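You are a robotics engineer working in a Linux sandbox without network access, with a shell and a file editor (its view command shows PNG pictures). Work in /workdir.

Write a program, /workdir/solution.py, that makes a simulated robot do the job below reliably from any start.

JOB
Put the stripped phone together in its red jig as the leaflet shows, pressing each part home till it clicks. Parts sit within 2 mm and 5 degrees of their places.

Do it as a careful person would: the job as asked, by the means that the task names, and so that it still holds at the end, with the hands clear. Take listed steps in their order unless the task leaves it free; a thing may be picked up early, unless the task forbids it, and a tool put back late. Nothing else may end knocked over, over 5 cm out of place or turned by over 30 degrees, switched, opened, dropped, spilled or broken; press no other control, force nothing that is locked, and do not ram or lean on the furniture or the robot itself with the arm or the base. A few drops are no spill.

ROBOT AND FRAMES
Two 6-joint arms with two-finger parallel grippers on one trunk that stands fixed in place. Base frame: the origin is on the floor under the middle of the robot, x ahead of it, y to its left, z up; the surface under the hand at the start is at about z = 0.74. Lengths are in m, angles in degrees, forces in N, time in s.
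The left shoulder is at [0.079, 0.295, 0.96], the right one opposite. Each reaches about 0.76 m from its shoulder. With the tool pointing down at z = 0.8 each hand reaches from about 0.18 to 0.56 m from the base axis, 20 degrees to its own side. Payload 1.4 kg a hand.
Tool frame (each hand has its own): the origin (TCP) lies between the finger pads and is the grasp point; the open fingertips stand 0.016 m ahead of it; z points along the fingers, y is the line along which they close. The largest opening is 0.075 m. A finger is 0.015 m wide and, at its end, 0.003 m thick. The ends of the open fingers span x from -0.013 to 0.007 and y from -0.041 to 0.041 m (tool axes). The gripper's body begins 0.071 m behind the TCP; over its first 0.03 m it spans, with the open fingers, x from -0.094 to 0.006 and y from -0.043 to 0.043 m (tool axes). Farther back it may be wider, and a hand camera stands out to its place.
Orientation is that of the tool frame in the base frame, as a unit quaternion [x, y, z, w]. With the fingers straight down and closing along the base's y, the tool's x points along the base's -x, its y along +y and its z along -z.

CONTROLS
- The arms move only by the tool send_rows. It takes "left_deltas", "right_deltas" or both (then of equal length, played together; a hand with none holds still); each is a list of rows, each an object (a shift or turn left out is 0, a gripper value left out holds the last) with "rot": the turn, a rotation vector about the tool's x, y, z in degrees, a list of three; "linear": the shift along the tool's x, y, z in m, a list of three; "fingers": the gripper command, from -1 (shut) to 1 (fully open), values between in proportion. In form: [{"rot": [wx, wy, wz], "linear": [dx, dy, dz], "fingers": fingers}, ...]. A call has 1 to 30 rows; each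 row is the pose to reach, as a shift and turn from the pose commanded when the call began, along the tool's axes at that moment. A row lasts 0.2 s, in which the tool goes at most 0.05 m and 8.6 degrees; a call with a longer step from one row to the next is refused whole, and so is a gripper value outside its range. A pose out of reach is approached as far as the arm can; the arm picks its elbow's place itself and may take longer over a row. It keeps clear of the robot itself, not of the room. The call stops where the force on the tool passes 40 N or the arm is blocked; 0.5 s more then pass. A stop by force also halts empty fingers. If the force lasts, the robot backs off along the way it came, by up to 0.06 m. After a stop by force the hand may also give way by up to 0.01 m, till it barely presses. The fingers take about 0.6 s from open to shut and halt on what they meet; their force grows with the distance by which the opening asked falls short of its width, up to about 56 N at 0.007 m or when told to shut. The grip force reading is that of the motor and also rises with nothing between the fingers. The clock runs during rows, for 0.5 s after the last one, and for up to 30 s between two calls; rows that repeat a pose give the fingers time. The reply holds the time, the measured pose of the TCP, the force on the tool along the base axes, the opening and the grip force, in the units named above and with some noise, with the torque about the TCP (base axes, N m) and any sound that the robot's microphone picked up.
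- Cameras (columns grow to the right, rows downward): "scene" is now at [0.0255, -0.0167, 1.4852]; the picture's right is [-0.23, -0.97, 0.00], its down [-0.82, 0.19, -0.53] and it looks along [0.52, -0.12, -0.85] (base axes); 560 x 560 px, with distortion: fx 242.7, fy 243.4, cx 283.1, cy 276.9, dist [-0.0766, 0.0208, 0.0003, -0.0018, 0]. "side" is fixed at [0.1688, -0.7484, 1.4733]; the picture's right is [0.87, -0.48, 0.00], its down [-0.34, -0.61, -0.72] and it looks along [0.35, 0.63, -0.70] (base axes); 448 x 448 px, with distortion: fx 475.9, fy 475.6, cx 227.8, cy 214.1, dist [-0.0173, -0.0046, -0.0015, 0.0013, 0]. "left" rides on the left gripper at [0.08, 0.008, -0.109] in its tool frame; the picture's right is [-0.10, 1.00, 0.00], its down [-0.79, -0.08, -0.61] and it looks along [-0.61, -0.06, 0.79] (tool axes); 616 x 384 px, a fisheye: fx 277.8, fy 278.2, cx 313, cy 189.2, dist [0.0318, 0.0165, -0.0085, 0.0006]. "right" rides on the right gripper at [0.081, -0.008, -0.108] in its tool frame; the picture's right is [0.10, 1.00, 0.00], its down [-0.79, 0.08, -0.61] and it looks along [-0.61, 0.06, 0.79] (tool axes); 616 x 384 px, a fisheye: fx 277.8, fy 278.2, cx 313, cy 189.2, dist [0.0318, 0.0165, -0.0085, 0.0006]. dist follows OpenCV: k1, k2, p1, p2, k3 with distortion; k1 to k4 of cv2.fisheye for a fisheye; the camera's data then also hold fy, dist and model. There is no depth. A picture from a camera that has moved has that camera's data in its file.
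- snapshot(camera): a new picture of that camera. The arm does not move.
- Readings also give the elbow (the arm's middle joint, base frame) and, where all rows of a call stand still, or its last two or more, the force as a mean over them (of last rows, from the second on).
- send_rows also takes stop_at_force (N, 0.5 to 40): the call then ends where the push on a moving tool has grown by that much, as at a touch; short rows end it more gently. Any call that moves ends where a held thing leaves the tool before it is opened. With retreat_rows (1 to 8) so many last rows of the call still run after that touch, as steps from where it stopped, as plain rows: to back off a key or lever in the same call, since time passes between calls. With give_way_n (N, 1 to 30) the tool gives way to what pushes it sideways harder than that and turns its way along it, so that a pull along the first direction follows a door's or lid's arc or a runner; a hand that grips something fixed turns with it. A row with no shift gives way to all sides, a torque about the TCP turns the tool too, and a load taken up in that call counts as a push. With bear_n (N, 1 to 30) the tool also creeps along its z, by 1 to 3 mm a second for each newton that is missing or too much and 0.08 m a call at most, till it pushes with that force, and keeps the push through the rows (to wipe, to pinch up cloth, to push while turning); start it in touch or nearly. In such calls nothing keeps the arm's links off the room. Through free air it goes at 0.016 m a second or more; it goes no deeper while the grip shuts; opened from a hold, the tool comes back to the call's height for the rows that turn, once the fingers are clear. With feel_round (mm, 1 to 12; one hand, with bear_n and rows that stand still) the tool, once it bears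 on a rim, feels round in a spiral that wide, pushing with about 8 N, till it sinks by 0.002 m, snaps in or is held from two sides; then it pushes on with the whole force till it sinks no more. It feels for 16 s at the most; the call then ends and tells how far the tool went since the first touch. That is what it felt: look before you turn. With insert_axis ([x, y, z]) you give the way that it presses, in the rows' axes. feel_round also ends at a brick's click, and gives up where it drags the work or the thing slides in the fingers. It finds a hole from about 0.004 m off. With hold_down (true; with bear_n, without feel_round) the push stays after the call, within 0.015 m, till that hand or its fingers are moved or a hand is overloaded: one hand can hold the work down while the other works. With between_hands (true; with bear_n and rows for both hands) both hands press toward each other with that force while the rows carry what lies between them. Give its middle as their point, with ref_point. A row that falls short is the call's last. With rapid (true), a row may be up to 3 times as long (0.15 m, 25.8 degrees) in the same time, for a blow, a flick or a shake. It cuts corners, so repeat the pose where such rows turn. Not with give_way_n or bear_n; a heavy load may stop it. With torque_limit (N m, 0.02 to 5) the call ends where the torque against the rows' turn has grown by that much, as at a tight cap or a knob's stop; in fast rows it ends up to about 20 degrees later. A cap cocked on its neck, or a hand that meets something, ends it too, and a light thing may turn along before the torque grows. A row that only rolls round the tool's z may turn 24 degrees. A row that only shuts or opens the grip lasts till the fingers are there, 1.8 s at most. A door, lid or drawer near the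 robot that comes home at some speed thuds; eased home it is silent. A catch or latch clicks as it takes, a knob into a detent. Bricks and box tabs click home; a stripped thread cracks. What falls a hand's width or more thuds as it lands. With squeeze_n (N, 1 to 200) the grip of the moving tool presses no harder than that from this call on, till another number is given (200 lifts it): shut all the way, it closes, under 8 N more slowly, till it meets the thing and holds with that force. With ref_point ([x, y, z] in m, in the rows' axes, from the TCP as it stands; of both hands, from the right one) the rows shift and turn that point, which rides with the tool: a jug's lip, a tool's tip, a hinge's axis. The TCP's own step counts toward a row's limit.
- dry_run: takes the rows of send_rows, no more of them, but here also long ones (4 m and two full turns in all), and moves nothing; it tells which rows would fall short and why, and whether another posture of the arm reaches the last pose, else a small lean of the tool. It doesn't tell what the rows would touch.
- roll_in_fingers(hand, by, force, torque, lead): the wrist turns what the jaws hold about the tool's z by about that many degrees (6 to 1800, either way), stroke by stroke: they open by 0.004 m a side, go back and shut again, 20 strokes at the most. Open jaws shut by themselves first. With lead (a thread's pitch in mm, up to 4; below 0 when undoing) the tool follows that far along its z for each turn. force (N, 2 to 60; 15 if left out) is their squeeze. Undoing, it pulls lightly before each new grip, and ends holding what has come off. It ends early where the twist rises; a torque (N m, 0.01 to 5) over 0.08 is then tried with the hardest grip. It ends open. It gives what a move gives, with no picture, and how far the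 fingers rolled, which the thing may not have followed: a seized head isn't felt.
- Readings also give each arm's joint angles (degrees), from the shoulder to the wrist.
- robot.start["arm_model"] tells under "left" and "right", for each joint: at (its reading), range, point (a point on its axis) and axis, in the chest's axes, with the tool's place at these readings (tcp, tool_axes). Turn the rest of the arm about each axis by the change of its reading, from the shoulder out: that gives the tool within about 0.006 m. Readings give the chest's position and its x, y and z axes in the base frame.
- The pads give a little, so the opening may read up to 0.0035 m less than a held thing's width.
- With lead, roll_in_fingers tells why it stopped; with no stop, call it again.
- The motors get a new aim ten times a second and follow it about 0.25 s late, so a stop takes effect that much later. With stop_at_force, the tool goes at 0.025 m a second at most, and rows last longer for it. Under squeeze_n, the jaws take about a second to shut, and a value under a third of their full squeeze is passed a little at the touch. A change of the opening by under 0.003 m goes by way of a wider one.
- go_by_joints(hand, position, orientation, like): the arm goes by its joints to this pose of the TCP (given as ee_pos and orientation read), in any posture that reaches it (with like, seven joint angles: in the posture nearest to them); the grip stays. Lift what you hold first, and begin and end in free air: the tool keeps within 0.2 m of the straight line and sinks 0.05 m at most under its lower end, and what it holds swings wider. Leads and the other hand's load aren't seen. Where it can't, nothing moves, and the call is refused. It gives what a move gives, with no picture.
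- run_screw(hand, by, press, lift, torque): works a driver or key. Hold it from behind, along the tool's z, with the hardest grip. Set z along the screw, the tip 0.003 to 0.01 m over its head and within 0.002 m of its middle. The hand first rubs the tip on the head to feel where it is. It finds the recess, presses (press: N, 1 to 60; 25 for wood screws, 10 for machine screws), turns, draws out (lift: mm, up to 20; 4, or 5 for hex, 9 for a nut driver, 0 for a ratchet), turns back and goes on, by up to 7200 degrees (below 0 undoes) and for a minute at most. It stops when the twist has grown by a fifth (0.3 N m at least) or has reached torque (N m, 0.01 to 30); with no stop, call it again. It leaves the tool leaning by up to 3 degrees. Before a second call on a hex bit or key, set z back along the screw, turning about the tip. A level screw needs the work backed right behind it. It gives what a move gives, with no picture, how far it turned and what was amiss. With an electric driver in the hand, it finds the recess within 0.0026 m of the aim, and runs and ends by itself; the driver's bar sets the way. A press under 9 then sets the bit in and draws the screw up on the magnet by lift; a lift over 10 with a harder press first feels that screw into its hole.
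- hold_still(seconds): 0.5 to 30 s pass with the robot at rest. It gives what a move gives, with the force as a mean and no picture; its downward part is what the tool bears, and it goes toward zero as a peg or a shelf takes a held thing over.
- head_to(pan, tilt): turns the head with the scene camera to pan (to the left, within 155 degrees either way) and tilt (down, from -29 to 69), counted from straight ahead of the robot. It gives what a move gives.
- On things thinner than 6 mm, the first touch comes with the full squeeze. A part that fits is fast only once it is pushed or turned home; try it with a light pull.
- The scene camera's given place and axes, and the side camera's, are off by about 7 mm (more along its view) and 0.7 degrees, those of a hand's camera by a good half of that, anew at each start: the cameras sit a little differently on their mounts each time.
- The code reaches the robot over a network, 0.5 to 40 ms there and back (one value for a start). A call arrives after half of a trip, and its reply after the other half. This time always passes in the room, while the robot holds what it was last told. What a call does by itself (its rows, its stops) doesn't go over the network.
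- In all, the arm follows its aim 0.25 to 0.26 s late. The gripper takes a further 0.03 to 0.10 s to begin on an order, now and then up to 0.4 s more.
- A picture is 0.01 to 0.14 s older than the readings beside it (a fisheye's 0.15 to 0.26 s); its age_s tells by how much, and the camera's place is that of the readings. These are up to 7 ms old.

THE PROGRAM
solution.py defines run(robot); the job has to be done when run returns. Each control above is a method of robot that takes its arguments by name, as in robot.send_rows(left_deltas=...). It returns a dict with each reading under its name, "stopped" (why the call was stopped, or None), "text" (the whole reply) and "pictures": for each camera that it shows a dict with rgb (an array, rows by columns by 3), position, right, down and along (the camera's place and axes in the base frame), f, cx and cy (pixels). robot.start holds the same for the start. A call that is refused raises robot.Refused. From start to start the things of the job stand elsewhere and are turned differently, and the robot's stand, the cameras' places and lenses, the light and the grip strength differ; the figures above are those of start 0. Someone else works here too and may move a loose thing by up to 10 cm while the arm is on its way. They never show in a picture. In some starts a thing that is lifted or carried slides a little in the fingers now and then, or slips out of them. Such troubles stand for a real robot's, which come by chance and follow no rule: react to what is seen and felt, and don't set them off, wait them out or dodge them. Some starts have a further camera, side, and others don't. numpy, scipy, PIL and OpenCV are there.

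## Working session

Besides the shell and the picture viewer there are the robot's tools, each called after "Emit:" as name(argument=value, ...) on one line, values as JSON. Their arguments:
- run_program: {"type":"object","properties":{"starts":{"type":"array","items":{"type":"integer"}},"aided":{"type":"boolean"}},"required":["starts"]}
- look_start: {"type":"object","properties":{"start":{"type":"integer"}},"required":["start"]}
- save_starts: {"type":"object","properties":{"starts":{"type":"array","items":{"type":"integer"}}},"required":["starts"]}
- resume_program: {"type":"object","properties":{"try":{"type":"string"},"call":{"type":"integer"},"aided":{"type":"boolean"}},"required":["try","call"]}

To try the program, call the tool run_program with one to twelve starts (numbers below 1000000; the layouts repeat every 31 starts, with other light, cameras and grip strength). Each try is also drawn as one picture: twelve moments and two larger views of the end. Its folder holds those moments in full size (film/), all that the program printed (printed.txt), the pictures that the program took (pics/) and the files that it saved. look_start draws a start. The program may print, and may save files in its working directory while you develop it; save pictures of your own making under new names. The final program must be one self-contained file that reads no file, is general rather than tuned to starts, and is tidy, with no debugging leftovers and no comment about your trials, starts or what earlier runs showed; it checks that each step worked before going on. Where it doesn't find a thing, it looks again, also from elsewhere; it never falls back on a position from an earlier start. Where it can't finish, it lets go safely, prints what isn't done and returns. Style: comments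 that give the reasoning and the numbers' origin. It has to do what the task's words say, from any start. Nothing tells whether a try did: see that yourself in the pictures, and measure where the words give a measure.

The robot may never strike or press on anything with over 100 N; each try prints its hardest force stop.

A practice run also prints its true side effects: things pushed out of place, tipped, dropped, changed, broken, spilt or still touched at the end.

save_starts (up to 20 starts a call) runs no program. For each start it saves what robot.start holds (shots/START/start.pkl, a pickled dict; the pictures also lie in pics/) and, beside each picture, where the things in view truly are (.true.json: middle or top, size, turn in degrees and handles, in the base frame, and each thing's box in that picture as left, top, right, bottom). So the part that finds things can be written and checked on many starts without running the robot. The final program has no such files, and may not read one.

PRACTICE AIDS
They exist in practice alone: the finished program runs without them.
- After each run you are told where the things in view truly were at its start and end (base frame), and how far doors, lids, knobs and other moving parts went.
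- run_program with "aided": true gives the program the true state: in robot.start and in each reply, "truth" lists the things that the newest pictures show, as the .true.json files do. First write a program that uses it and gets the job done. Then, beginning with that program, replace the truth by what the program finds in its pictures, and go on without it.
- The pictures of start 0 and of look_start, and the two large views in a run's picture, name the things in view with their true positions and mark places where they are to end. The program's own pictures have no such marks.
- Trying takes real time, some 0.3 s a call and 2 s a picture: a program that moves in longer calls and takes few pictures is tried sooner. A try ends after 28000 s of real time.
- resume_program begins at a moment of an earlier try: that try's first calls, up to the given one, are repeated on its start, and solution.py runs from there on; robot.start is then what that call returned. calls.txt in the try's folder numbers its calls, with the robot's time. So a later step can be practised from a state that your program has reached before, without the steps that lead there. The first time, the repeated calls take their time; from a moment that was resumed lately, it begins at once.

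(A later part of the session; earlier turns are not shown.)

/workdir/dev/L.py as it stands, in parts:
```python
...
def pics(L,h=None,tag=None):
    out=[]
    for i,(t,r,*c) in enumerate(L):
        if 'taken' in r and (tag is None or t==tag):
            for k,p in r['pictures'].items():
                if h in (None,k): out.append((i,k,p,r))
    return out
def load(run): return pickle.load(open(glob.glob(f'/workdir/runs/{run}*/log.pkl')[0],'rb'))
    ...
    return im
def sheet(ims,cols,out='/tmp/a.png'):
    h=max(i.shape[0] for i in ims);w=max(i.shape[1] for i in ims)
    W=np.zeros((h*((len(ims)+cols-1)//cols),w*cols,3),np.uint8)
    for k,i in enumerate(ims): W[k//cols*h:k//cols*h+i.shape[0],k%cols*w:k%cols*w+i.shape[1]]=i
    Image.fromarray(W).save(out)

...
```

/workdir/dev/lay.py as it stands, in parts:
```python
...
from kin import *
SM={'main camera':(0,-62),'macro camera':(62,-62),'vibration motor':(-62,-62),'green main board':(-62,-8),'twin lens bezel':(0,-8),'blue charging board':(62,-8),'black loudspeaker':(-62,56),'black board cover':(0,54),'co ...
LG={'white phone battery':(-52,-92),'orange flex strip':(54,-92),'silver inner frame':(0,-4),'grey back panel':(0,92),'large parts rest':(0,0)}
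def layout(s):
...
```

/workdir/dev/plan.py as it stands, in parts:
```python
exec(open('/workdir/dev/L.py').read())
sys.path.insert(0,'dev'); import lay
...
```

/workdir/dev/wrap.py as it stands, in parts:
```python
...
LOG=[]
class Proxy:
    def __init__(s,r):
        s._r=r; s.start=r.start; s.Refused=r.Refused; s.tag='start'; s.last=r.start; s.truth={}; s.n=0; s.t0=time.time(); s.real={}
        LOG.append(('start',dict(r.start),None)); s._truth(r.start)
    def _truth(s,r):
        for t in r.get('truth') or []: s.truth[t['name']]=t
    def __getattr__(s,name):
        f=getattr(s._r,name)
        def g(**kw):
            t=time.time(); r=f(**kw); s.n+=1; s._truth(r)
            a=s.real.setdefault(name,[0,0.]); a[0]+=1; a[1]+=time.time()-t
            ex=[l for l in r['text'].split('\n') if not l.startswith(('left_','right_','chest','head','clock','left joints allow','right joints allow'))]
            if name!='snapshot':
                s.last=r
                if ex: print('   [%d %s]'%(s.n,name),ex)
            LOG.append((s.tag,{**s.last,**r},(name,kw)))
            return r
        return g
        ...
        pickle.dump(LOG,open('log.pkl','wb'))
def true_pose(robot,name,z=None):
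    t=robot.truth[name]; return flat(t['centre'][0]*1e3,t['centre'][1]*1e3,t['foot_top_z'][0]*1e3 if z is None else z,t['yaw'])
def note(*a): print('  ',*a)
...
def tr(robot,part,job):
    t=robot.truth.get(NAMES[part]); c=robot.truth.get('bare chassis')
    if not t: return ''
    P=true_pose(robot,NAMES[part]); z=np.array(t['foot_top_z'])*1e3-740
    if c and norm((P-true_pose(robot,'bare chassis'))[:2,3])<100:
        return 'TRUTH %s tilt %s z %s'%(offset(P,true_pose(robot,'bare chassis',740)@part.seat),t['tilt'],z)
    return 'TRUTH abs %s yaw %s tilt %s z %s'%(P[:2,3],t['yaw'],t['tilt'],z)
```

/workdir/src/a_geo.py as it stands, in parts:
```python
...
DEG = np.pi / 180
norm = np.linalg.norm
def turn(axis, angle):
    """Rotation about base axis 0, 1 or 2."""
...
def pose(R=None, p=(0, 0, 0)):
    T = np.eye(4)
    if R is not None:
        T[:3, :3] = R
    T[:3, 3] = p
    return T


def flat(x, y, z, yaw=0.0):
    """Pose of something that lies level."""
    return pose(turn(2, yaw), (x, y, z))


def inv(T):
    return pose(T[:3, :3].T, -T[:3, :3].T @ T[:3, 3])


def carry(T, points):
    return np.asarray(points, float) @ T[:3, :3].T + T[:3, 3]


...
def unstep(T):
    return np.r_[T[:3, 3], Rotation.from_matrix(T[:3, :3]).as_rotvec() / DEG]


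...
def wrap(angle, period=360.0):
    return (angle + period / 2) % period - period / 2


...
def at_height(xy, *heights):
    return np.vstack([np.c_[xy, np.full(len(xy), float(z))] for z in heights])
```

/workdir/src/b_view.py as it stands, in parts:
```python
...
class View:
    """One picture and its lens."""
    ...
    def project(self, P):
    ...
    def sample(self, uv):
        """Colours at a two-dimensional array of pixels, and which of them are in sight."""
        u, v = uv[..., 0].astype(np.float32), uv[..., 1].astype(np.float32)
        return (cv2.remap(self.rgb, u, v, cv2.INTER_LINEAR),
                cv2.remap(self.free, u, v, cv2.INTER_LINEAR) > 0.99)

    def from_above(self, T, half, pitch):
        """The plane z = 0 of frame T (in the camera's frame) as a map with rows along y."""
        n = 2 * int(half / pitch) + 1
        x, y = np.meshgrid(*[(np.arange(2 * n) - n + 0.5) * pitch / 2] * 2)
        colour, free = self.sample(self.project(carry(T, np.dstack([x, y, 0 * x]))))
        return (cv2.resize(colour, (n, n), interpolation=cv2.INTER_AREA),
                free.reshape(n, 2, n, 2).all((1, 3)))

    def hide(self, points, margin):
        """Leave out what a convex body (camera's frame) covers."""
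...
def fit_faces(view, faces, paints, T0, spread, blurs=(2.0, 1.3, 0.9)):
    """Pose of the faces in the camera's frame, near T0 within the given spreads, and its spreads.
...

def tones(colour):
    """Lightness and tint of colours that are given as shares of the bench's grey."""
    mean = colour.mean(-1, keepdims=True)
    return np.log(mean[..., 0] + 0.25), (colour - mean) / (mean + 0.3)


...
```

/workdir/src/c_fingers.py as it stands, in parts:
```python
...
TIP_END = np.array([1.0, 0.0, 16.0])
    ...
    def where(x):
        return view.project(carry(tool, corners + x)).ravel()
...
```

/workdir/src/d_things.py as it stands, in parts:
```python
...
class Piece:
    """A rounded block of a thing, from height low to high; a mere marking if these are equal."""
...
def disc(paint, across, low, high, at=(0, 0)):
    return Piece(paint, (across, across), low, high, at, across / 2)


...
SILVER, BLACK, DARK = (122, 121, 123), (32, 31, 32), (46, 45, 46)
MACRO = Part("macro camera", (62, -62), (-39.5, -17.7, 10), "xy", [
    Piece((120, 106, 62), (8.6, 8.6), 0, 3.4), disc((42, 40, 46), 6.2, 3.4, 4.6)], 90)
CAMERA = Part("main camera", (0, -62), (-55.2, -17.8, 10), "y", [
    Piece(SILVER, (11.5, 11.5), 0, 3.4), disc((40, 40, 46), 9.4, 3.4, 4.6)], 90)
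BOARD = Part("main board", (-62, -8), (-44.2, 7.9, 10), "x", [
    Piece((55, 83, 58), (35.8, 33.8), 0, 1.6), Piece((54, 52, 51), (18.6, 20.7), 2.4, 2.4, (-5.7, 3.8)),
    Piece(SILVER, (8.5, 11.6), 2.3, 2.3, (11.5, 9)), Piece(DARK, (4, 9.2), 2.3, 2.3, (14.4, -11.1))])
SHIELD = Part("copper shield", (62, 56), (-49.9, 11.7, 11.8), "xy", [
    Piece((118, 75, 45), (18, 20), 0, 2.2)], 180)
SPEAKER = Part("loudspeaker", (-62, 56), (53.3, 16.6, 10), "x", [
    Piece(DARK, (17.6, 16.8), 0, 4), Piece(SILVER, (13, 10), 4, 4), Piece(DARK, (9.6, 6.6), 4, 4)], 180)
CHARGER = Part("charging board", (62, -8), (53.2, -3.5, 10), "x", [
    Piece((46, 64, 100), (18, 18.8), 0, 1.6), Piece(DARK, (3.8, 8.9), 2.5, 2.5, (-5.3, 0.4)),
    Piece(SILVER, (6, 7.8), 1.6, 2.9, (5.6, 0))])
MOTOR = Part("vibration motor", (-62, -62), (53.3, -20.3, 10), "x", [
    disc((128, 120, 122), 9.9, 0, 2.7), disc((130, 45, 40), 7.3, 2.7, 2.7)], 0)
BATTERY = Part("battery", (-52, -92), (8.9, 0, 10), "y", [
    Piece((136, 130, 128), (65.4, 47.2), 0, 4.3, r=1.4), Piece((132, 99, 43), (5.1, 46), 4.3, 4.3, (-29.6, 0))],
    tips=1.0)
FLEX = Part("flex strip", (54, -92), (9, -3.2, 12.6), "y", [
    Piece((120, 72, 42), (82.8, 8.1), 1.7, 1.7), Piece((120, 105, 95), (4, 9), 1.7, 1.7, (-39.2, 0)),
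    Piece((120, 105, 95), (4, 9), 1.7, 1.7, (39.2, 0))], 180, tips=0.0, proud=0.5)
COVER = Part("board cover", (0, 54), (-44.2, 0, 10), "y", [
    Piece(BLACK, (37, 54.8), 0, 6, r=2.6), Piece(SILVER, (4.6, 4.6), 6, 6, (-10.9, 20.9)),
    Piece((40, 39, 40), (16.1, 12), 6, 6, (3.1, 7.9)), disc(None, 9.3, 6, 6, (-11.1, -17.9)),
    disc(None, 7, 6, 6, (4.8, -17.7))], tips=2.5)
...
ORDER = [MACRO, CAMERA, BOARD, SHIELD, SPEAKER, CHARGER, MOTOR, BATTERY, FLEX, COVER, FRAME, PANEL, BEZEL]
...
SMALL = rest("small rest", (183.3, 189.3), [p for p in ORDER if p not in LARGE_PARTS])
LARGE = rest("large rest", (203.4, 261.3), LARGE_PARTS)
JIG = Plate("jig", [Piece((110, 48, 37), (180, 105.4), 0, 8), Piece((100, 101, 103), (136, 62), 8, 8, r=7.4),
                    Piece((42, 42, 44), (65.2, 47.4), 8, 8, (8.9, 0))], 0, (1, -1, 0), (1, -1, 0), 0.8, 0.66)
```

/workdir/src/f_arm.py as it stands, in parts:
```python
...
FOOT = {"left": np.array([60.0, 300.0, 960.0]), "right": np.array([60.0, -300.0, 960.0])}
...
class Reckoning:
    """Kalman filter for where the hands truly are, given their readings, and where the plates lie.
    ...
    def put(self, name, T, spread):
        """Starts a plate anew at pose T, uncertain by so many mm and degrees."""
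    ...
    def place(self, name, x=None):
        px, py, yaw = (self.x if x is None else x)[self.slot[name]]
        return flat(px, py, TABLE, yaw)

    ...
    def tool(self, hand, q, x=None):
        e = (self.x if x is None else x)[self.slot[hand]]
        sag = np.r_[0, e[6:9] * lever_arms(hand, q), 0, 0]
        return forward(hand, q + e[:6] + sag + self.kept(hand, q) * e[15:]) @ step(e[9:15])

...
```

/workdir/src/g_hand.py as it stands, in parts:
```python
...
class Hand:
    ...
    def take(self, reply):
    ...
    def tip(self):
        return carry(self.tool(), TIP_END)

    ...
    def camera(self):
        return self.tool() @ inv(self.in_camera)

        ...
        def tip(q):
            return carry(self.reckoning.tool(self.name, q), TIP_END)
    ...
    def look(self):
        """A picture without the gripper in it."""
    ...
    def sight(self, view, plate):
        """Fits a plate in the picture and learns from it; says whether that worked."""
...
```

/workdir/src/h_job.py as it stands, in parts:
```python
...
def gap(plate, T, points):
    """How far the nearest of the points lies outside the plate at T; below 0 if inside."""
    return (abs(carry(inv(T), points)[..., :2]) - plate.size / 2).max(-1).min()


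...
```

```bash
cd /workdir; cat > dev/crop.py <<'E'
exec(open('/workdir/dev/L.py').read())
# crop.py cols box run:i,i,i run:i,i
import os
cols=int(sys.argv[1]); x0,y0,x1,y1=eval(sys.argv[2]); ims=[]
for a in sys.argv[3:]:
    run,ii=a.split(':'); L=load(run)
    for i in map(int,ii.split(',')):
        (h,p),=L[i][1]['pictures'].items(); sc=max(1,int(1500/cols/(x1-x0)))
        im=cv2.resize((255*(p['rgb'][y0:y1,x0:x1]/255.)**.8).astype(np.uint8),None,fx=sc,fy=sc,interpolation=cv2.INTER_CUBIC)
        cv2.putText(im,'%s %d %s'%(run[-3:],i,h[0]),(5,18),0,.6,(255,255,0),2); ims.append(im)
if os.path.exists('/tmp/a.png'): os.remove('/tmp/a.png')
sheet(ims,cols)
E
python3 dev/crop.py 4 "(273,115,353,195)" 017_start11:24,32,36,41 017_start7:23,31,36,41,44,107,112,115; cut -c1-170 runs/017_start7/printed.txt | sed -n '130,215p'
```

```text
   pick miss [0.59 0.12 0.25 0.08 0.1  0.03] [0.1 0.6 1.6]
   closed 11.4 21.0 [0.79 0.1  0.45 0.08 0.1  0.03]
   spot [370. -50.] -180.0 79.67106977931003 Grip(180, 0, 0)
   stage main camera [370.14 -50.1  740.  ] 179.78239169373964 Grip(180, 0, 0)
   look 123 right [] innov [0. 0. 0.]
   locate main camera 0.48 [ 4.  -2.   4.5]
      fit [ 3.89 -1.84  0.96] 0.0 TRUTH abs [380. -42.] yaw -180.0 tilt 0 z [0. 5.]
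   pick miss [-0.58  0.12 -0.33 -0.12 -0.2  -0.08] [-0.8  0.2  4.3]
   closed 11.1 20.2 [-0.79  0.41 -0.34  0.   -0.21  0.03]
   look 128 right ['jig'] innov [ 0.86 -1.24 -0.85]
   held search 0.3299091475325956 [ 1.  -0.5  0.  -0.   0.  -6. ]
   in hand [ 0.29 -0.34  0.05 -0.28  0.64 -1.32] [0.21 0.11 0.3  0.95 0.91 1.46] 11.1
      miss [ 1.96 -0.05  2.71 -0.21  0.58 -1.35] [-0.8 -0.6  1.1] TRUTH [ 2.2 -0.2  0. ] tilt 2 z [13. 18.]
      miss [-0.3  -1.1   2.13 -0.16  0.18  0.12] [-4.1 -2.8 -0.2] 
      miss [-1.4   0.77  3.81  0.17  0.34 -0.04] [ 0.2 -1.   0.1] 
      miss [ 0.15 -0.56  1.8  -0.07 -0.07 -0.03] [-0.5 -0.8  0.2] 
   look 132 right ['jig'] innov [-0.01 -0.03  0.01]
   held search 0.31967431056835055 [ 0.5  0.5  0.   0.  -0.   3. ]
   in hand [ 0.31  0.26  0.01  0.25  0.15 -2.02] [0.2  0.11 0.29 0.92 0.9  1.16] 11.1
      miss [ 0.5  -0.32  1.82  0.2   0.04 -2.11] [-0.5 -0.8  0.2] TRUTH [ 0.2 -0.2  1. ] tilt 2 z [12. 17.]
      miss [ 0.33 -0.04  2.98 -0.05 -0.11 -0.16] [0.3 0.7 0.8] 
   look 134 right ['jig'] innov [0.49 0.34 0.36]
   held search 0.37960540369306517 [ 0.5  1.  -0.   0.  -0.   6. ]
   in hand [-0.04  0.33  0.05 -0.1   0.22  6.26] [0.2  0.11 0.29 0.94 0.89 1.29] 11.1
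      miss [-0.07  0.78  3.39 -0.05  0.17  6.16] [0.3 0.7 0.8] TRUTH [ 0.2 -0.2  3. ] tilt 1 z [13. 18.]
      miss [-0.21  0.65  3.21  0.2   0.12  0.08] [ 0.1 -0.9  1.5] 
      miss [-0.05  1.01  2.99  0.12  0.21  0.08] [0.1 0.3 0.6] 
      miss [ 1.33 -1.52  2.35 -0.55 -0.27  0.08] [-2.5 -1.1  0.4] 
      miss [ 0.03 -0.78  2.26  0.04 -0.21 -0.07] [-3.4 -2.   1.5] 
      miss [-1.2  -0.18  2.41  0.13 -0.13 -0.07] [2.6 1.3 3.2] 
      miss [-0.92 -0.23  2.37  0.21 -0.04  0.16] [1.6 1.  1. ] 
      miss [-0.75  0.36  3.67  0.2  -0.05  0.09] [-0.4 -0.1  1.1] 
   look 142 right ['jig'] innov [-0.39 -0.76 -0.46]
   held search 0.3836428748176954 [ 0.5 -1.   0.  -0.   0.  -6. ]
   in hand [-0.   -0.45  0.01  0.44 -0.01 -7.09] [0.2  0.11 0.29 0.93 0.88 1.21] 11.0
      miss [ 0.02 -0.45  3.22  0.53 -0.16 -7.08] [-0.4 -0.1  1.1] TRUTH [ 0.2 -0.2 -3. ] tilt 1 z [13. 19.]
      miss [0.07 1.01 1.98 0.17 0.12 0.04] [2.9 2.8 3. ] 
      miss [ 0.27 -0.48  2.2  -0.31 -0.07  0.04] [-0.3 -0.6  0.8] 
   look 145 right ['jig'] innov [ 0.01  0.18 -0.3 ]
   held search 0.4255471925417169 [ 0.  1.  0.  0. -0.  6.]
   in hand [-0.04  0.55  0.13 -0.16  0.46  6.72] [0.2  0.11 0.29 0.94 0.87 1.22] 11.0
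      miss [ 0.05  0.07  2.02 -0.5   0.44  6.88] [-0.3 -0.6  0.8] TRUTH [-0.8 -0.2  4. ] tilt 1 z [12. 17.]
      miss [ 0.13  1.25  2.18 -0.25  0.28  0.07] [ 1.3 -0.3  0.9] 
      miss [ 0.01  0.86  2.17  0.18  0.19 -0.17] [3.8 2.7 3.3] 
      miss [ 0.27 -0.91  2.12 -0.32 -0.29 -0.07] [-3.2 -1.4  0.5] 
      miss [-0.95  0.82  2.39 -0.07 -0.05 -0.08] [3.7 2.4 2.9] 
      miss [ 0.97  0.54  4.05  0.25 -0.06 -0.07] [-0.8 -1.   0.7] 
      miss [-0.11 -0.08  2.64  0.17  0.02  0.09] [ 1.8  0.5 -0.5] 
   opened [0.06 0.51 2.43 0.17 0.03 0.09]
   look 154 right ['jig'] innov [-0.3  -0.51 -0.16]
   locate main camera 0.5 [ 0. -0. -0.]
      fit [ 0.31 -0.05 -3.  ] 12.0 TRUTH [ 0.2 -0.2 -3. ] tilt 0 z [12. 17.]
   lies [ 0.2  -0.13 -2.91]
   [156 send_rows] ['heard: snap']
   touch [ 0.48  1.87  1.57 -0.11  0.    0.09] [-2.5 -1.8  2.3]
   look 159 right ['jig'] innov [ 0.47  0.19 -0.27]
   HOME TRUTH [-0.8 -0.2 -3. ] tilt 0 z [10. 15.]
===== main board 159 396.6
   stage main board [520.19 186.56 753.  ] -95.64254050527617 None
   relay left Grip(0, 0, 0)
   look 163 left ['small rest'] innov [-0.66 -0.44 -0.55]
   locate main board 0.62 [-0. -0. -0.]
      fit [ 0.14 -0.36 -0.34] 13.0 TRUTH abs [523. 197.] yaw -94.0 tilt 0 z [13. 16.]
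   pick miss [-0.43 -0.75  0.35  0.31 -0.19  0.05] [-0.2  0.5  0.7]
   closed 33.4 16.5 [-1.5  -0.18  0.54  0.15 -0.18  0.04]
   spot [370. -50.] -90.0 79.67919985829413 Grip(90, 8, 0)
   stage main board [371.01 -51.86 740.  ] -90.09071395364785 Grip(90, 8, 0)
   look 170 right [] innov [0. 0. 0.]
   locate main board 0.57 [-0.62 -3.69  2.05]
      fit [-0.39 -3.21 -0.54] 0.0 TRUTH abs [381. -46.] yaw -88.0 tilt 0 z [0. 3.]
   pick miss [-0.15  0.56  0.16  0.06 -0.1   0.06] [-0.3 -1.1  5.2]
   closed 35.4 17.2 [-0.55  1.27  0.09 -0.17 -0.11  0.08]
   look 174 right ['jig'] innov [-0.25 -4.56  0.57]
   held search 0.5110755013381474 [ 0.   -0.62  0.   -0.   -0.    2.  ]
   in hand [ 0.14 -1.03  0.21  2.03 -1.13  0.65] [0.05 0.2  0.26 0.31 0.5  0.28] 35.4
      miss [ 4.84 -1.39  4.97  1.58 -1.51  0.58] [ 0.4 -1.2  0.5] TRUTH [ 5.2 -0.9  1. ] tilt 0 z [15. 19.]
      miss [-1.2  -0.72  3.39 -0.08  0.21  0.09] [4.4 0.4 4. ] 
      miss [-0.21 -0.68  2.71 -0.32 -0.01 -0.01] [5.1 1.6 3.2] 
   [177 send_rows] ['heard: pop']
      miss [ 0.03  0.55  2.7   0.14 -0.13 -0.03] [2.7 0.8 3.9] 
   look 178 right ['jig'] innov [-3.34 -1.51 -1.11]
   held search 0.4907890033126058 [ 0.62  0.62  0.   -0.    0.   -2.  ]
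   in hand [ 0.04 -0.56  0.27 -0.34 -0.36 -0.52] [0.06 0.22 0.27 0.37 0.52 0.33] 35.0
      miss [ 2.22 -3.66  1.91 -0.83 -0.99 -0.59] [2.7 0.8 3.9] TRUTH [ 2.2 -2.9  0. ] tilt 5 z [11. 18.]
      miss [-0.42 -0.94  1.53 -0.11 -0.15 -0.24] [3.5 0.4 2.4] 
      miss [-0.93 -1.    1.68 -0.11  0.08 -0.01] [2.3 1.6 3.3] 
```

View /tmp/a.png

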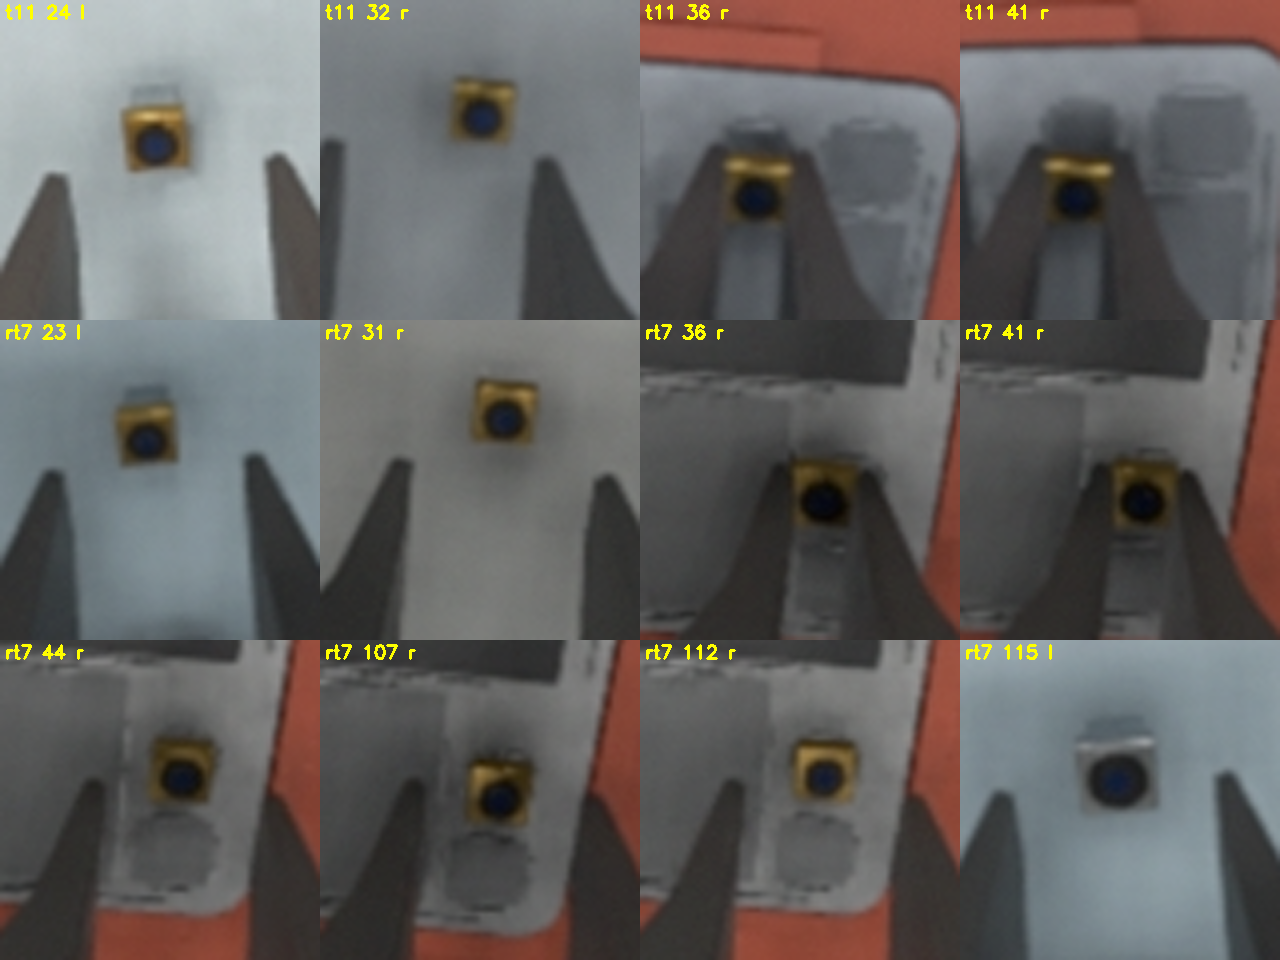

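```bash
cd /workdir; cut -c1-170 runs/017_start7/printed.txt | sed -n '215,250p'; cat > dev/ds.py <<'E'
# labelled set: for each hand picture of the given runs, the camera's true pose (from plates + truth)
exec(open('/workdir/dev/L.py').read()); exec(open('/workdir/dev/wrap.py').read().split('def true_pose')[0].split('class Proxy')[0])
import os
NAMES=eval(open('/workdir/dev/wrap.py').read().split('NAMES=')[1].split('\n')[0])
PL={JIG:'bare chassis',SMALL:'small parts rest',LARGE:'large parts rest'}
def tp(t,z=None): return flat(t['centre'][0]*1e3,t['centre'][1]*1e3,t['foot_top_z'][0]*1e3 if z is None else z,t['yaw'])
os.makedirs('/workdir/ds',exist_ok=True)
for run in sys.argv[1:]:
    L=load(run); K=Reckoning()
    class R: start=L[0][1]
    H={h:Hand(R,h,K) for h in FOOT}; T={}; out=[]; first={}
    for t,r,c in L:
        for x in r.get('truth') or []: first.setdefault(x['name'],x)
    for p,n in PL.items(): K.put(p.name,tp(first[n],740),(0.5,0.4))
    for i,(t,r,c) in enumerate(L):
        for x in r.get('truth') or []: T[x['name']]=x
        if not(c and c[0]=='snapshot' and c[1]['camera'] in H): continue
        h=H[c[1]['camera']]; h.take(r); R.snapshot=staticmethod(lambda camera:r); v=h.look(); tip=h.tip()
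        ok=[p.name for p in sorted(PL,key=lambda p:gap(p,K.place(p.name),tip)) if gap(p,K.place(p.name),tip)<70+tip[2]-740 and h.sight(v,p)]
        fresh={x['name'] for x in r['truth']}
        out.append(dict(run=run,i=i,hand=h.name,pic=h.picture,free=v.free.astype(bool),grey=h.grey,cam=h.camera(),tool=h.tool(),opening=h.opening,plates=ok,
            parts={p.name:(tp(T[n]),T[n]['tilt'],n in fresh) for p,n in NAMES.items() if n in T},jig=K.place('jig')))
    pickle.dump(out,open(f'/workdir/ds/{run}.pkl','wb')); print(run,len(out),sum(bool(o['plates']) for o in out))
E
(python3 dev/ds.py 014_start0 016_start7 017_start11 & python3 dev/ds.py 016_start11 017_start7; wait)
```

```text
      miss [-0.93 -1.    1.68 -0.11  0.08 -0.01] [2.3 1.6 3.3] 
      miss [-0.21 -1.08  1.76 -0.24 -0.04  0.1 ] [ 0.4 -0.1  0.1] 
      miss [ 1.09  1.76  1.59  0.09 -0.03 -0.14] [4.9 1.3 2.9] 
      miss [ 0.62  1.87  1.69  0.08 -0.04 -0.02] [4.6 1.6 3.5] 
      miss [ 1.    1.37  1.78  0.23 -0.02 -0.02] [6.4 1.5 2.9] 
      miss [ 0.51 -0.93  1.71 -0.23  0.22 -0.12] [0.4 1.3 2.4] 
      miss [-0.39 -0.92  1.29  0.02 -0.02 -0.01] [-0.4 -1.7  2. ] 
      miss [-0.41 -1.17  1.46 -0.24 -0.04  0.1 ] [-6.7 -2.  -0.1] TRUTH [0.2 1.1 1. ] tilt 4 z [11. 18.]
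      miss [-0.63 -2.07  1.86 -0.2   0.1  -0.  ] [3.9 1.8 3. ] 
      miss [ 0.13  0.5   3.32  0.22 -0.15  0.1 ] [1.8 0.1 1.5] 
   look 190 right ['jig'] innov [0.71 0.16 0.47]
   held search 0.5184957001171332 [-0.62  1.23  0.    0.    0.    0.  ]
   in hand [-0.15  0.75 -0.09 -2.5   0.39 -0.29] [0.05 0.21 0.25 0.26 0.44 0.28] 35.1
      miss [ 0.08  1.76  3.69 -2.11  0.32 -0.17] [1.8 0.1 1.5] TRUTH [0.2 2.1 1. ] tilt 4 z [13. 19.]
      miss [ 0.92  0.71  1.42  0.19  0.04 -0.04] [4.2 1.5 2. ] 
      miss [-0.26  1.24  4.23  0.3   0.15 -0.04] [-0.7 -1.   0.6] 
      miss [0.15 1.18 4.7  0.18 0.02 0.07] [ 0.1 -0.2  0.8] 
      miss [ 0.41 -0.85  1.52 -0.03 -0.07 -0.15] [3.8 1.1 3.2] 
      miss [-0.09  0.51  3.31  0.19  0.03  0.08] [0.9 0.2 1.1] 
   look 196 right ['jig'] innov [ 3.02 -0.64  1.41]
   held search 0.5024838917337113 [-0.62  0.   -0.    0.    0.    0.  ]
   in hand [-0.1  -0.19  0.18  0.09 -0.2  -0.31] [0.05 0.22 0.25 0.28 0.46 0.3 ] 35.1
      miss [ 0.31  3.38  4.87  0.72  0.12 -0.3 ] [0.9 0.2 1.1] TRUTH [0.2 4.1 1. ] tilt 2 z [14. 19.]
      miss [ 0.09  0.63  4.13  0.02 -0.25  0.06] [-1.3 -0.6  1.4] 
      miss [-0.17  1.66  2.82  0.37 -0.13  0.05] [4.1 1.7 2.4] 
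      miss [-0.84  0.1   2.71 -0.09 -0.02  0.07] [ 0.2 -0.6  2.2] 
      miss [ 0.   -0.96  3.52 -0.09  0.09  0.18] [-0.3 -0.4  0.7] 
      miss [-0.73  1.74  3.22  0.14 -0.01  0.06] [4.5 1.7 3.9] 
      miss [-0.39 -2.57  2.57 -0.43 -0.13 -0.05] [3.6 1.7 4.3] 
      miss [-1.11  1.37  4.48  0.39 -0.01 -0.18] [0.7 0.3 0.5] 
      miss [-0.83 -0.26  2.41  0.26  0.09  0.18] [-4.4 -1.4  3.2] 
   look 205 right ['jig'] innov [0.46 0.16 0.3 ]
   held search 0.5029660060481452 [-0.    0.62  0.    0.    0.    0.  ]
   in hand [ 0.03 -0.64  0.4   1.34 -0.29  0.02] [0.05 0.2  0.25 0.31 0.5  0.32] 35.1
      miss [-1.   -0.41  3.1   1.64 -0.07  0.44] [-4.4 -1.4  3.2] TRUTH [-0.8  1.1  1. ] tilt 2 z [12. 17.]
   opened [-3.35 -0.36  4.12  1.66  0.51  0.22]
014_start0 42 42
016_start7 76 75
017_start11 54 54
016_start11 88 88
017_start7 68 65
```

```bash
cd /workdir; cat > dev/D.py <<'E'
exec(open('/workdir/dev/L.py').read())
BY={p.name:p for p in ORDER}
def samples(runs=None):
    for f in sorted(glob.glob('/workdir/ds/*.pkl')):
        if runs and not any(r in f for r in runs): continue
        for o in pickle.load(open(f,'rb')):
            if not o['plates']: continue
            v=View(o['pic']); v.free=o['free'].astype(np.float32); v.grey=o['grey']; o['v']=v
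            yield o
def seen(o,p,maxd=190):
    """true pose in camera if fresh, level and well in sight"""
    if p.name not in o['parts']: return None
    P,tilt,fresh=o['parts'][p.name]
    if not fresh or tilt>1: return None
    T=inv(o['cam'])@P
    pts=carry(T,at_height(np.random.RandomState(0).uniform(-.5,.5,(60,2))*p.size,p.top))
    fr=o['v'].sample(o['v'].project(pts)[None])[1].mean()
    tip=carry(o['tool'],TIP_END)
    held=norm(carry(inv(P),tip)[:2])<p.radius and tip[2]-P[2,3]<4
    if fr<(0.35 if held else 0.7) or norm(T[:3,3])>maxd: return None
    return T,held
E
cat > /tmp/y.py <<'E'
exec(open('/workdir/dev/D.py').read())
acc={p.name:[] for p in ORDER}
for o in samples():
    for p in ORDER:
        s=seen(o,p,175)
        if s is None or s[1] or len([a for a in acc[p.name] if a[0]==o['run']])>=6: continue
        T,sp=fit_faces(o['v'],p.faces,p.paints,s[0],[1,1,.1,.2,.2,1])
        c,fr=o['v'].from_above(T@pose(p=(0,0,p.top)),p.radius*1.15,p.radius/40)
        acc[p.name].append((o['run'],np.where(fr[...,None],c/o['grey'],np.nan),unstep(inv(s[0])@T)))
pickle.dump(acc,open('/tmp/acc.pkl','wb'))
ims=[]
import warnings; warnings.simplefilter('ignore')
for p in ORDER:
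    a=acc[p.name]; m=np.nan_to_num(np.nanmedian([x[1] for x in a],0)); n=len(m)//2; pitch=p.radius/40
    label=np.zeros(m.shape[:2],np.uint8)
    for k,pc in enumerate(p.pieces): cv2.fillPoly(label,[np.round(16*(pc.outline/pitch+n)).astype(np.int32)],k+1,shift=4)
    print(p.name,len(a),'off',np.mean([x[2] for x in a],0)[[0,1,5]],np.std([x[2] for x in a],0)[[0,1,5]])
    for k,pc in enumerate(p.pieces):
        M=label==k+1; E=cv2.erode(M.astype(np.uint8),np.ones((3,3)))>0; E=E if E.sum()>5 else M
        cs=np.array([np.nanmedian(x[1][E],0) for x in a])*100
        print('    ',pc.paint,np.nanmedian(cs,0).round(),'light',np.nanpercentile(cs.mean(1),[10,90]).round())
    ims.append(cv2.resize((m*150).clip(0,255).astype(np.uint8),None,fx=3,fy=3,interpolation=cv2.INTER_CUBIC))
sheet(ims,5)
E
rm /tmp/a.png; time python3 /tmp/y.py
```

```text
macro camera 26 off [ 0.25 -0.46 -0.06] [1.15 1.36 0.42]
     (120, 106, 62) [60. 53. 33.] light [40. 89.]
     (42, 40, 46) [22. 22. 23.] light [17. 57.]
main camera 25 off [ 0.2  -0.67 -0.22] [1.02 1.08 0.49]
     (122, 121, 123) [88. 89. 90.] light [ 58. 143.]
     (40, 40, 46) [38. 37. 44.] light [18. 64.]
main board 16 off [-0.24 -0.09 -0.39] [1.11 0.72 0.33]
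     (55, 83, 58) [37. 60. 41.] light [40. 68.]
     (54, 52, 51) [31. 31. 29.] light [24. 49.]
     (122, 121, 123) [89. 89. 88.] light [ 68. 131.]
     (46, 45, 46) [30. 34. 30.] light [24. 49.]
copper shield 2 off [-0.23 -0.09 -0.46] [0.33 2.67 0.  ]
     (118, 75, 45) [79. 51. 30.] light [46. 61.]
loudspeaker 11 off [-1.34 -0.19 -0.14] [1.1  1.01 0.46]
     (46, 45, 46) [32. 34. 36.] light [27. 56.]
     (122, 121, 123) [66. 65. 64.] light [ 33. 120.]
     (46, 45, 46) [30. 31. 30.] light [18. 85.]
charging board 12 off [-1.73 -0.34 -0.67] [1.56 1.47 0.37]
     (46, 64, 100) [ 40.  63. 100.] light [40. 82.]
     (46, 45, 46) [33. 35. 39.] light [18. 51.]
     (122, 121, 123) [111. 116. 119.] light [ 65. 161.]
vibration motor 14 off [-0.93  0.18 -0.05] [1.22 1.42 0.17]
     (128, 120, 122) [90. 81. 82.] light [ 64. 164.]
     (130, 45, 40) [96. 39. 36.] light [40. 83.]
battery 12 off [-0.7  -0.68 -0.36] [1.33 0.95 0.41]
     (136, 130, 128) [120. 115. 114.] light [105. 132.]
     (132, 99, 43) [136. 100.  46.] light [ 69. 112.]
flex strip 12 off [ 0.64 -0.82 -0.45] [1.   1.19 0.25]
     (120, 72, 42) [104.  59.  28.] light [ 56. 101.]
     (120, 105, 95) [101.  71.  60.] light [ 29. 159.]
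     (120, 105, 95) [79. 60. 51.] light [50. 85.]
board cover 12 off [-0.17 -0.61 -0.34] [0.52 1.96 0.32]
     (32, 31, 32) [34. 33. 34.] light [23. 48.]
     (122, 121, 123) [105. 103. 101.] light [ 81. 144.]
     (40, 39, 40) [42. 42. 43.] light [26. 93.]
     None [45. 47. 49.] light [37. 69.]
     None [29. 28. 29.] light [25. 34.]
inner frame 6 off [-0.16 -1.56 -0.6 ] [1.19 0.89 0.3 ]
     (107, 109, 113) [111. 113. 116.] light [111. 120.]
     None [76. 69. 70.] light [52. 91.]
     (135, 133, 130) [137. 134. 134.] light [126. 138.]
back panel 5 off [-0.03  0.1  -0.35] [0.9  0.96 0.33]
     (83, 81, 84) [87. 86. 89.] light [77. 88.]
     None [33. 33. 33.] light [33. 54.]
     None [70. 70. 72.] light [65. 77.]
lens bezel 10 off [ 0.14  0.92 -0.36] [0.49 1.66 0.31]
     (108, 108, 113) [123. 127. 130.] light [106. 138.]
     (20, 20, 23) [16. 17. 20.] light [14. 23.]
     (20, 20, 23) [17. 17. 21.] light [13. 23.]
real	0m41.747s
user	0m40.930s
sys	0m0.688s
```

View /tmp/a.png

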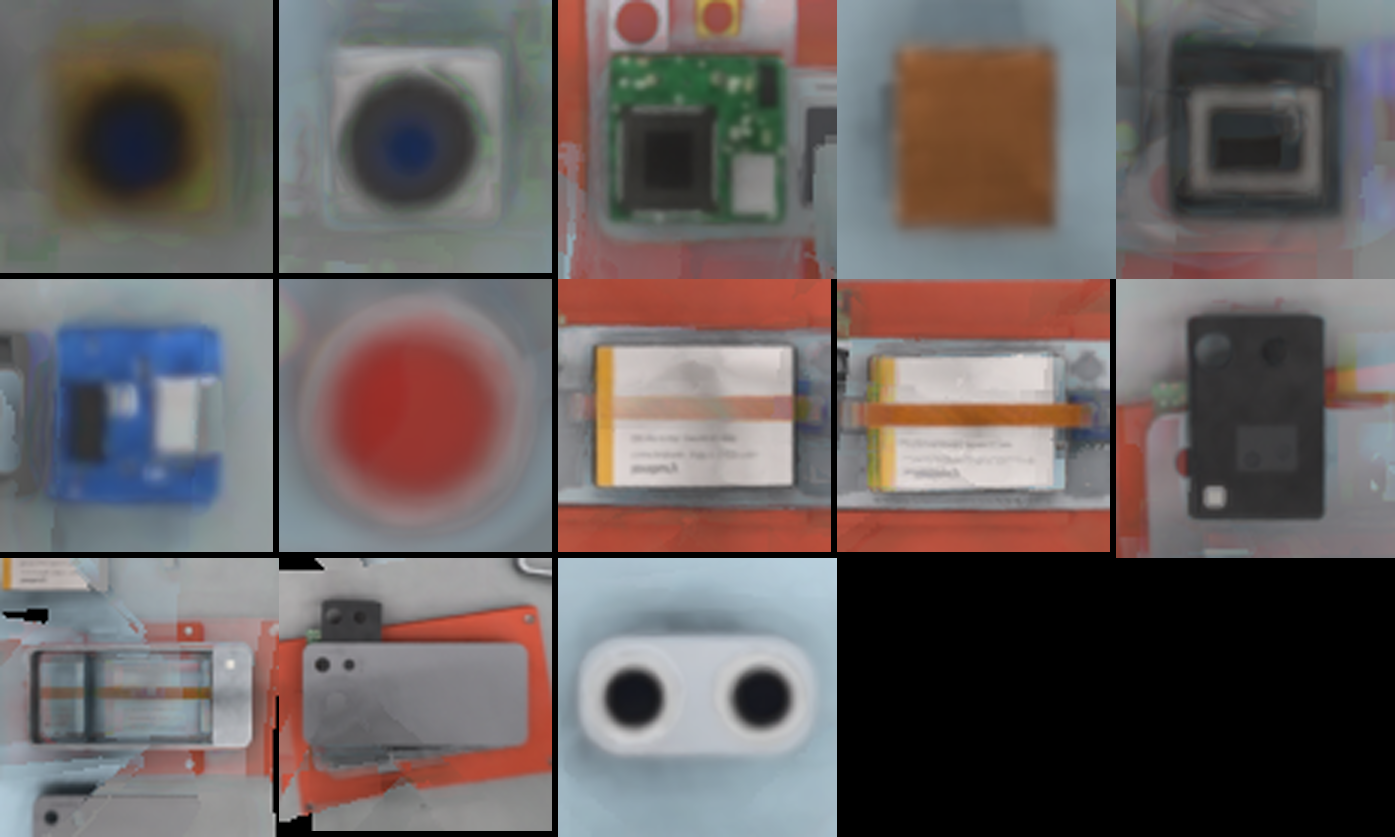

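```bash
cd /workdir; python3 - <<'E'
s=open('src/b_view.py').read()
a=s.index('def tones(colour):')
s=s[:a]+'''def vivid(colour):
    """Colours, given as shares of the bench's grey, with their tint stressed and black lifted."""
    mean = colour.mean(-1, keepdims=True)
    return (mean + TINT * (colour - mean) + LIFT).astype(np.float32)


TINT, LIFT, WIDTH, POWER = 2.0, 0.1, 0.35, 0.5


def search(view, thing, T, half, turns=180.0):
    """Where the thing's top view fits best, up to half mm and turns degrees from pose T.

    Gives the pose (camera's frame) and a score from 0 to 1 for colours and edges together.
    """
    pitch = max(0.5, thing.radius / 40, half / 150)
    n = int(thing.radius / pitch) + 3
    top = T @ pose(p=(0, 0, thing.top))
    colour, free = view.from_above(top, half + (n + 1) * pitch, pitch)
    soft = cv2.GaussianBlur(np.log(colour / view.grey + 0.25), (0, 0), 0.8)
    gx, gy = (cv2.Sobel(soft, -1, *d) / 8 for d in ((1, 0), (0, 1)))
    free = cv2.erode(free.astype(np.float32), np.ones((3, 3)))
    # Edge directions with their angle doubled, so that it doesn't matter which side is lighter.
    edge = np.square(gx + 1j * gy).sum(-1) * free / ((gx * gx + gy * gy).sum(-1) + 0.002)
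    edge = np.dstack([edge.real, edge.imag])
    colour = vivid(colour / view.grey) * free[..., None]
    power = np.square(colour).sum(-1)
    paints = vivid(np.array([(0, 0, 0)] + [piece.paint or (0, 0, 0) for piece in thing.pieces]) / 100)
    painted = np.array([False] + [piece.paint is not None for piece in thing.pieces])
    eye = inv(top)[:3, 3]
    blur = max(0.5, 1.1 * norm(eye) / view.focal[0] / pitch)

    def correlate(image, kernel):
        return cv2.matchTemplate(image.astype(np.float32), kernel.astype(np.float32), cv2.TM_CCORR)
    turns, best = min(turns, thing.symmetry / 2), (T, 0.0)
    count = int(np.ceil(turns * DEG * thing.radius / pitch / 1.5))
    for yaw in np.linspace(-turns, turns, 2 * count + 1):
        label, lines = np.zeros((2 * n + 1, 2 * n + 1), np.uint8), np.zeros((2 * n + 1, 2 * n + 1), complex)
        for k, piece in enumerate(thing.pieces):
            ring = piece.outline @ turn(2, yaw)[:2, :2].T - eye[:2] / eye[2] * (piece.high - thing.top)
            ring = ring / pitch + n
            cv2.fillPoly(label, [np.round(16 * ring).astype(np.int32)], k + 1, shift=4)
            for a, b in zip(ring, np.roll(ring, -1, 0)):
                u, v = np.round(np.linspace(a, b, int(norm(b - a)) + 2)).astype(int).T
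                lines[v, u] = -(complex(*(b - a)) / (norm(b - a) + 1e-9)) ** 2
        known = cv2.GaussianBlur(1.0 * painted[label], (0, 0), blur) + 1e-6
        model = cv2.GaussianBlur(paints[label] * painted[label, None], (0, 0), blur) / known[..., None]
        # Small pieces count nearly like large ones; where unknown colours bleed in, little counts.
        weight = known ** 4 * painted[label] / np.sqrt(np.bincount(label.ravel())[label] + 20)
        own = weight * np.square(model).sum(-1)
        both, full = correlate(colour, model * weight[..., None]), correlate(free, own) + 1e-6
        # The hand's shadow takes up to half of the light.
        shade = np.clip(both / full, 0.45, 1.4)
        misfit = (correlate(power, weight) / full - 2 * shade * both / full) / shade ** 2 + 1
        edges = correlate(edge, np.dstack([lines.real, lines.imag]))
        # What is hidden doesn't count, unless it is most of the thing.
        edges = edges / np.maximum(correlate(free, abs(lines)), 0.4 * abs(lines).sum())
        score = (np.exp(-0.5 * np.maximum(misfit, 0) / WIDTH ** 2) * np.maximum(edges, 0) ** POWER
                 * np.minimum(full / (0.5 * own.sum()), 1))
        v, u = np.unravel_index(score.argmax(), score.shape)
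        if score[v, u] > best[1]:
            x, y = (np.array([u, v]) - len(score) // 2) * pitch
            best = T @ flat(x, y, 0, yaw), float(score[v, u])
    return best


'''
open('src/b_view.py','w').write(s)
s=open('src/d_things.py').read()
s=s.replace('Piece((120, 106, 62), (8.6, 8.6), 0, 3.4), disc((42, 40, 46), 6.2, 3.4, 4.6)], 90)','Piece((115, 90, 38), (8.6, 8.6), 0, 3.4), disc((20, 20, 22), 6.2, 3.4, 4.6),\n    disc((24, 34, 75), 3.0, 4.6, 4.6)], 90)')
s=s.replace('Piece(SILVER, (11.5, 11.5), 0, 3.4), disc((40, 40, 46), 9.4, 3.4, 4.6)], 90)','Piece(SILVER, (11.5, 11.5), 0, 3.4), disc((40, 40, 42), 9.4, 3.4, 4.6), disc((26, 40, 85), 3.8, 4.6, 4.6)], 90)')
s=s.replace('(55, 83, 58)','(48, 80, 54)').replace('(54, 52, 51)','(42, 42, 40)').replace('(46, 64, 100)','(42, 68, 112)').replace('(120, 72, 42), (82.8','(120, 68, 33), (82.8').replace('(108, 108, 113)','(122, 124, 128)').replace('(20, 20, 23)','(17, 17, 21)').replace('(120, 105, 95)','(120, 95, 80)')
open('src/d_things.py','w').write(s)
E
cat > dev/s1.py <<'E'
exec(open('/workdir/dev/D.py').read())
import copy,os
if not os.path.exists('/tmp/cases.pkl'):
    cases=[];cnt={}
    for o in samples():
        for p in ORDER:
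            s=seen(o,p,230)
            if s is None: continue
            if p in(MACRO,CAMERA,BOARD,SHIELD,SPEAKER,CHARGER,MOTOR) and o['run'].startswith('016') and o['i']>300: continue
            if p is BATTERY and o['run'].startswith('016') and o['i']>262: continue
            if p in (FLEX,COVER) and o['run'].startswith('016') and o['i']>345: continue
            key=(p.name,o['run'],s[1],gap(JIG,o['jig'],o['parts'][p.name][0][:3,3])<0); cnt[key]=cnt.get(key,0)+1
            if cnt[key]%3==1 and cnt[key]<8: cases.append(({k:x for k,x in o.items() if k!='v'},p.name,s[0],s[1],key[3]))
    pickle.dump(cases,open('/tmp/cases.pkl','wb'))
cases=pickle.load(open('/tmp/cases.pkl','rb'))
TINT,LIFT,WIDTH,POWER=map(float,sys.argv[1:5]); only=sys.argv[5:]
for p in ORDER:
    if only and p.name.split()[0] not in only: continue
    tr,he,fa,nf,er=[],[],[],[],[]
    for o,n,T,held,inj in cases:
        if n!=p.name: continue
        v=View(o['pic']); v.free=o['free'].astype(np.float32); v.grey=o['grey']
        U,sc=search(v,p,T,4,6); (he if held else tr).append(sc)
        if held: continue
        v.hide(carry(U,np.vstack(p.faces)),1)
        if p.radius<25 or len(fa)<3:
            F,f=search(v,p,T,100); fa.append(f); er.append((round(f,2),o['run'][:3]+o['run'][9:],o['i']))
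    print('%-16s'%p.name,'true',np.sort(tr)[:5],'med %.2f'%np.median(tr),'held',np.sort(he)[:4],'false',np.sort(fa)[::-1][:4],max(er),flush=True)
E
time python3 dev/s1.py 2 0.1 0.35 0.5
```

```text
macro camera     true [0.19 0.56 0.57 0.58 0.58] med 0.61 held [0.26 0.29 0.3  0.45] false [0.35 0.27 0.26 0.26] (0.35, '01711', 6)
main camera      true [0.08 0.14 0.67 0.68 0.68] med 0.72 held [0.41 0.56 0.7  0.74] false [0.59 0.56 0.55 0.53] (0.59, '0140', 14)
main board       true [0.55 0.65 0.66 0.66 0.68] med 0.70 held [0.4  0.48 0.64 0.66] false [0.46 0.42 0.4  0.4 ] (0.46, '0140', 14)
copper shield    true [0.81 0.86] med 0.83 held [] false [0.17 0.16] (0.17, '01611', 111)
loudspeaker      true [0.28 0.39 0.78 0.8  0.81] med 0.81 held [0.71] false [0.51 0.51 0.46 0.44] (0.51, '01611', 78)
charging board   true [0.38 0.54 0.67 0.7  0.7 ] med 0.72 held [0.58] false [0.45 0.42 0.4  0.37] (0.45, '01711', 41)
vibration motor  true [0.78 0.83 0.85 0.85 0.85] med 0.86 held [0.62] false [0.4  0.39 0.2  0.19] (0.4, '0167', 249)
battery          true [0.77 0.81 0.81 0.9  0.92] med 0.81 held [0.7 0.7] false [0.73 0.6  0.59] (0.73, '01611', 243)
flex strip       true [0.28 0.39 0.4  0.51 0.55] med 0.55 held [0.48 0.59] false [0.51 0.1  0.07] (0.51, '01611', 263)
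board cover      true [0.5  0.76 0.77 0.83 0.83] med 0.80 held [0.69] false [0.34 0.2  0.16] (0.34, '01611', 334)
inner frame      true [0.77 0.77 0.77 0.79 0.79] med 0.79 held [0.8  0.85] false [0.78 0.75 0.64] (0.78, '0140', 6)
back panel       true [0.72 0.84 0.88 0.88 0.89] med 0.88 held [0.75] false [0.73 0.66 0.6 ] (0.73, '01611', 436)
lens bezel       true [0.74 0.75 0.77 0.78 0.79] med 0.79 held [] false [0.54 0.52 0.47 0.46] (0.54, '01711', 24)
real	6m7.006s
user	6m3.876s
sys	0m1.184s
```

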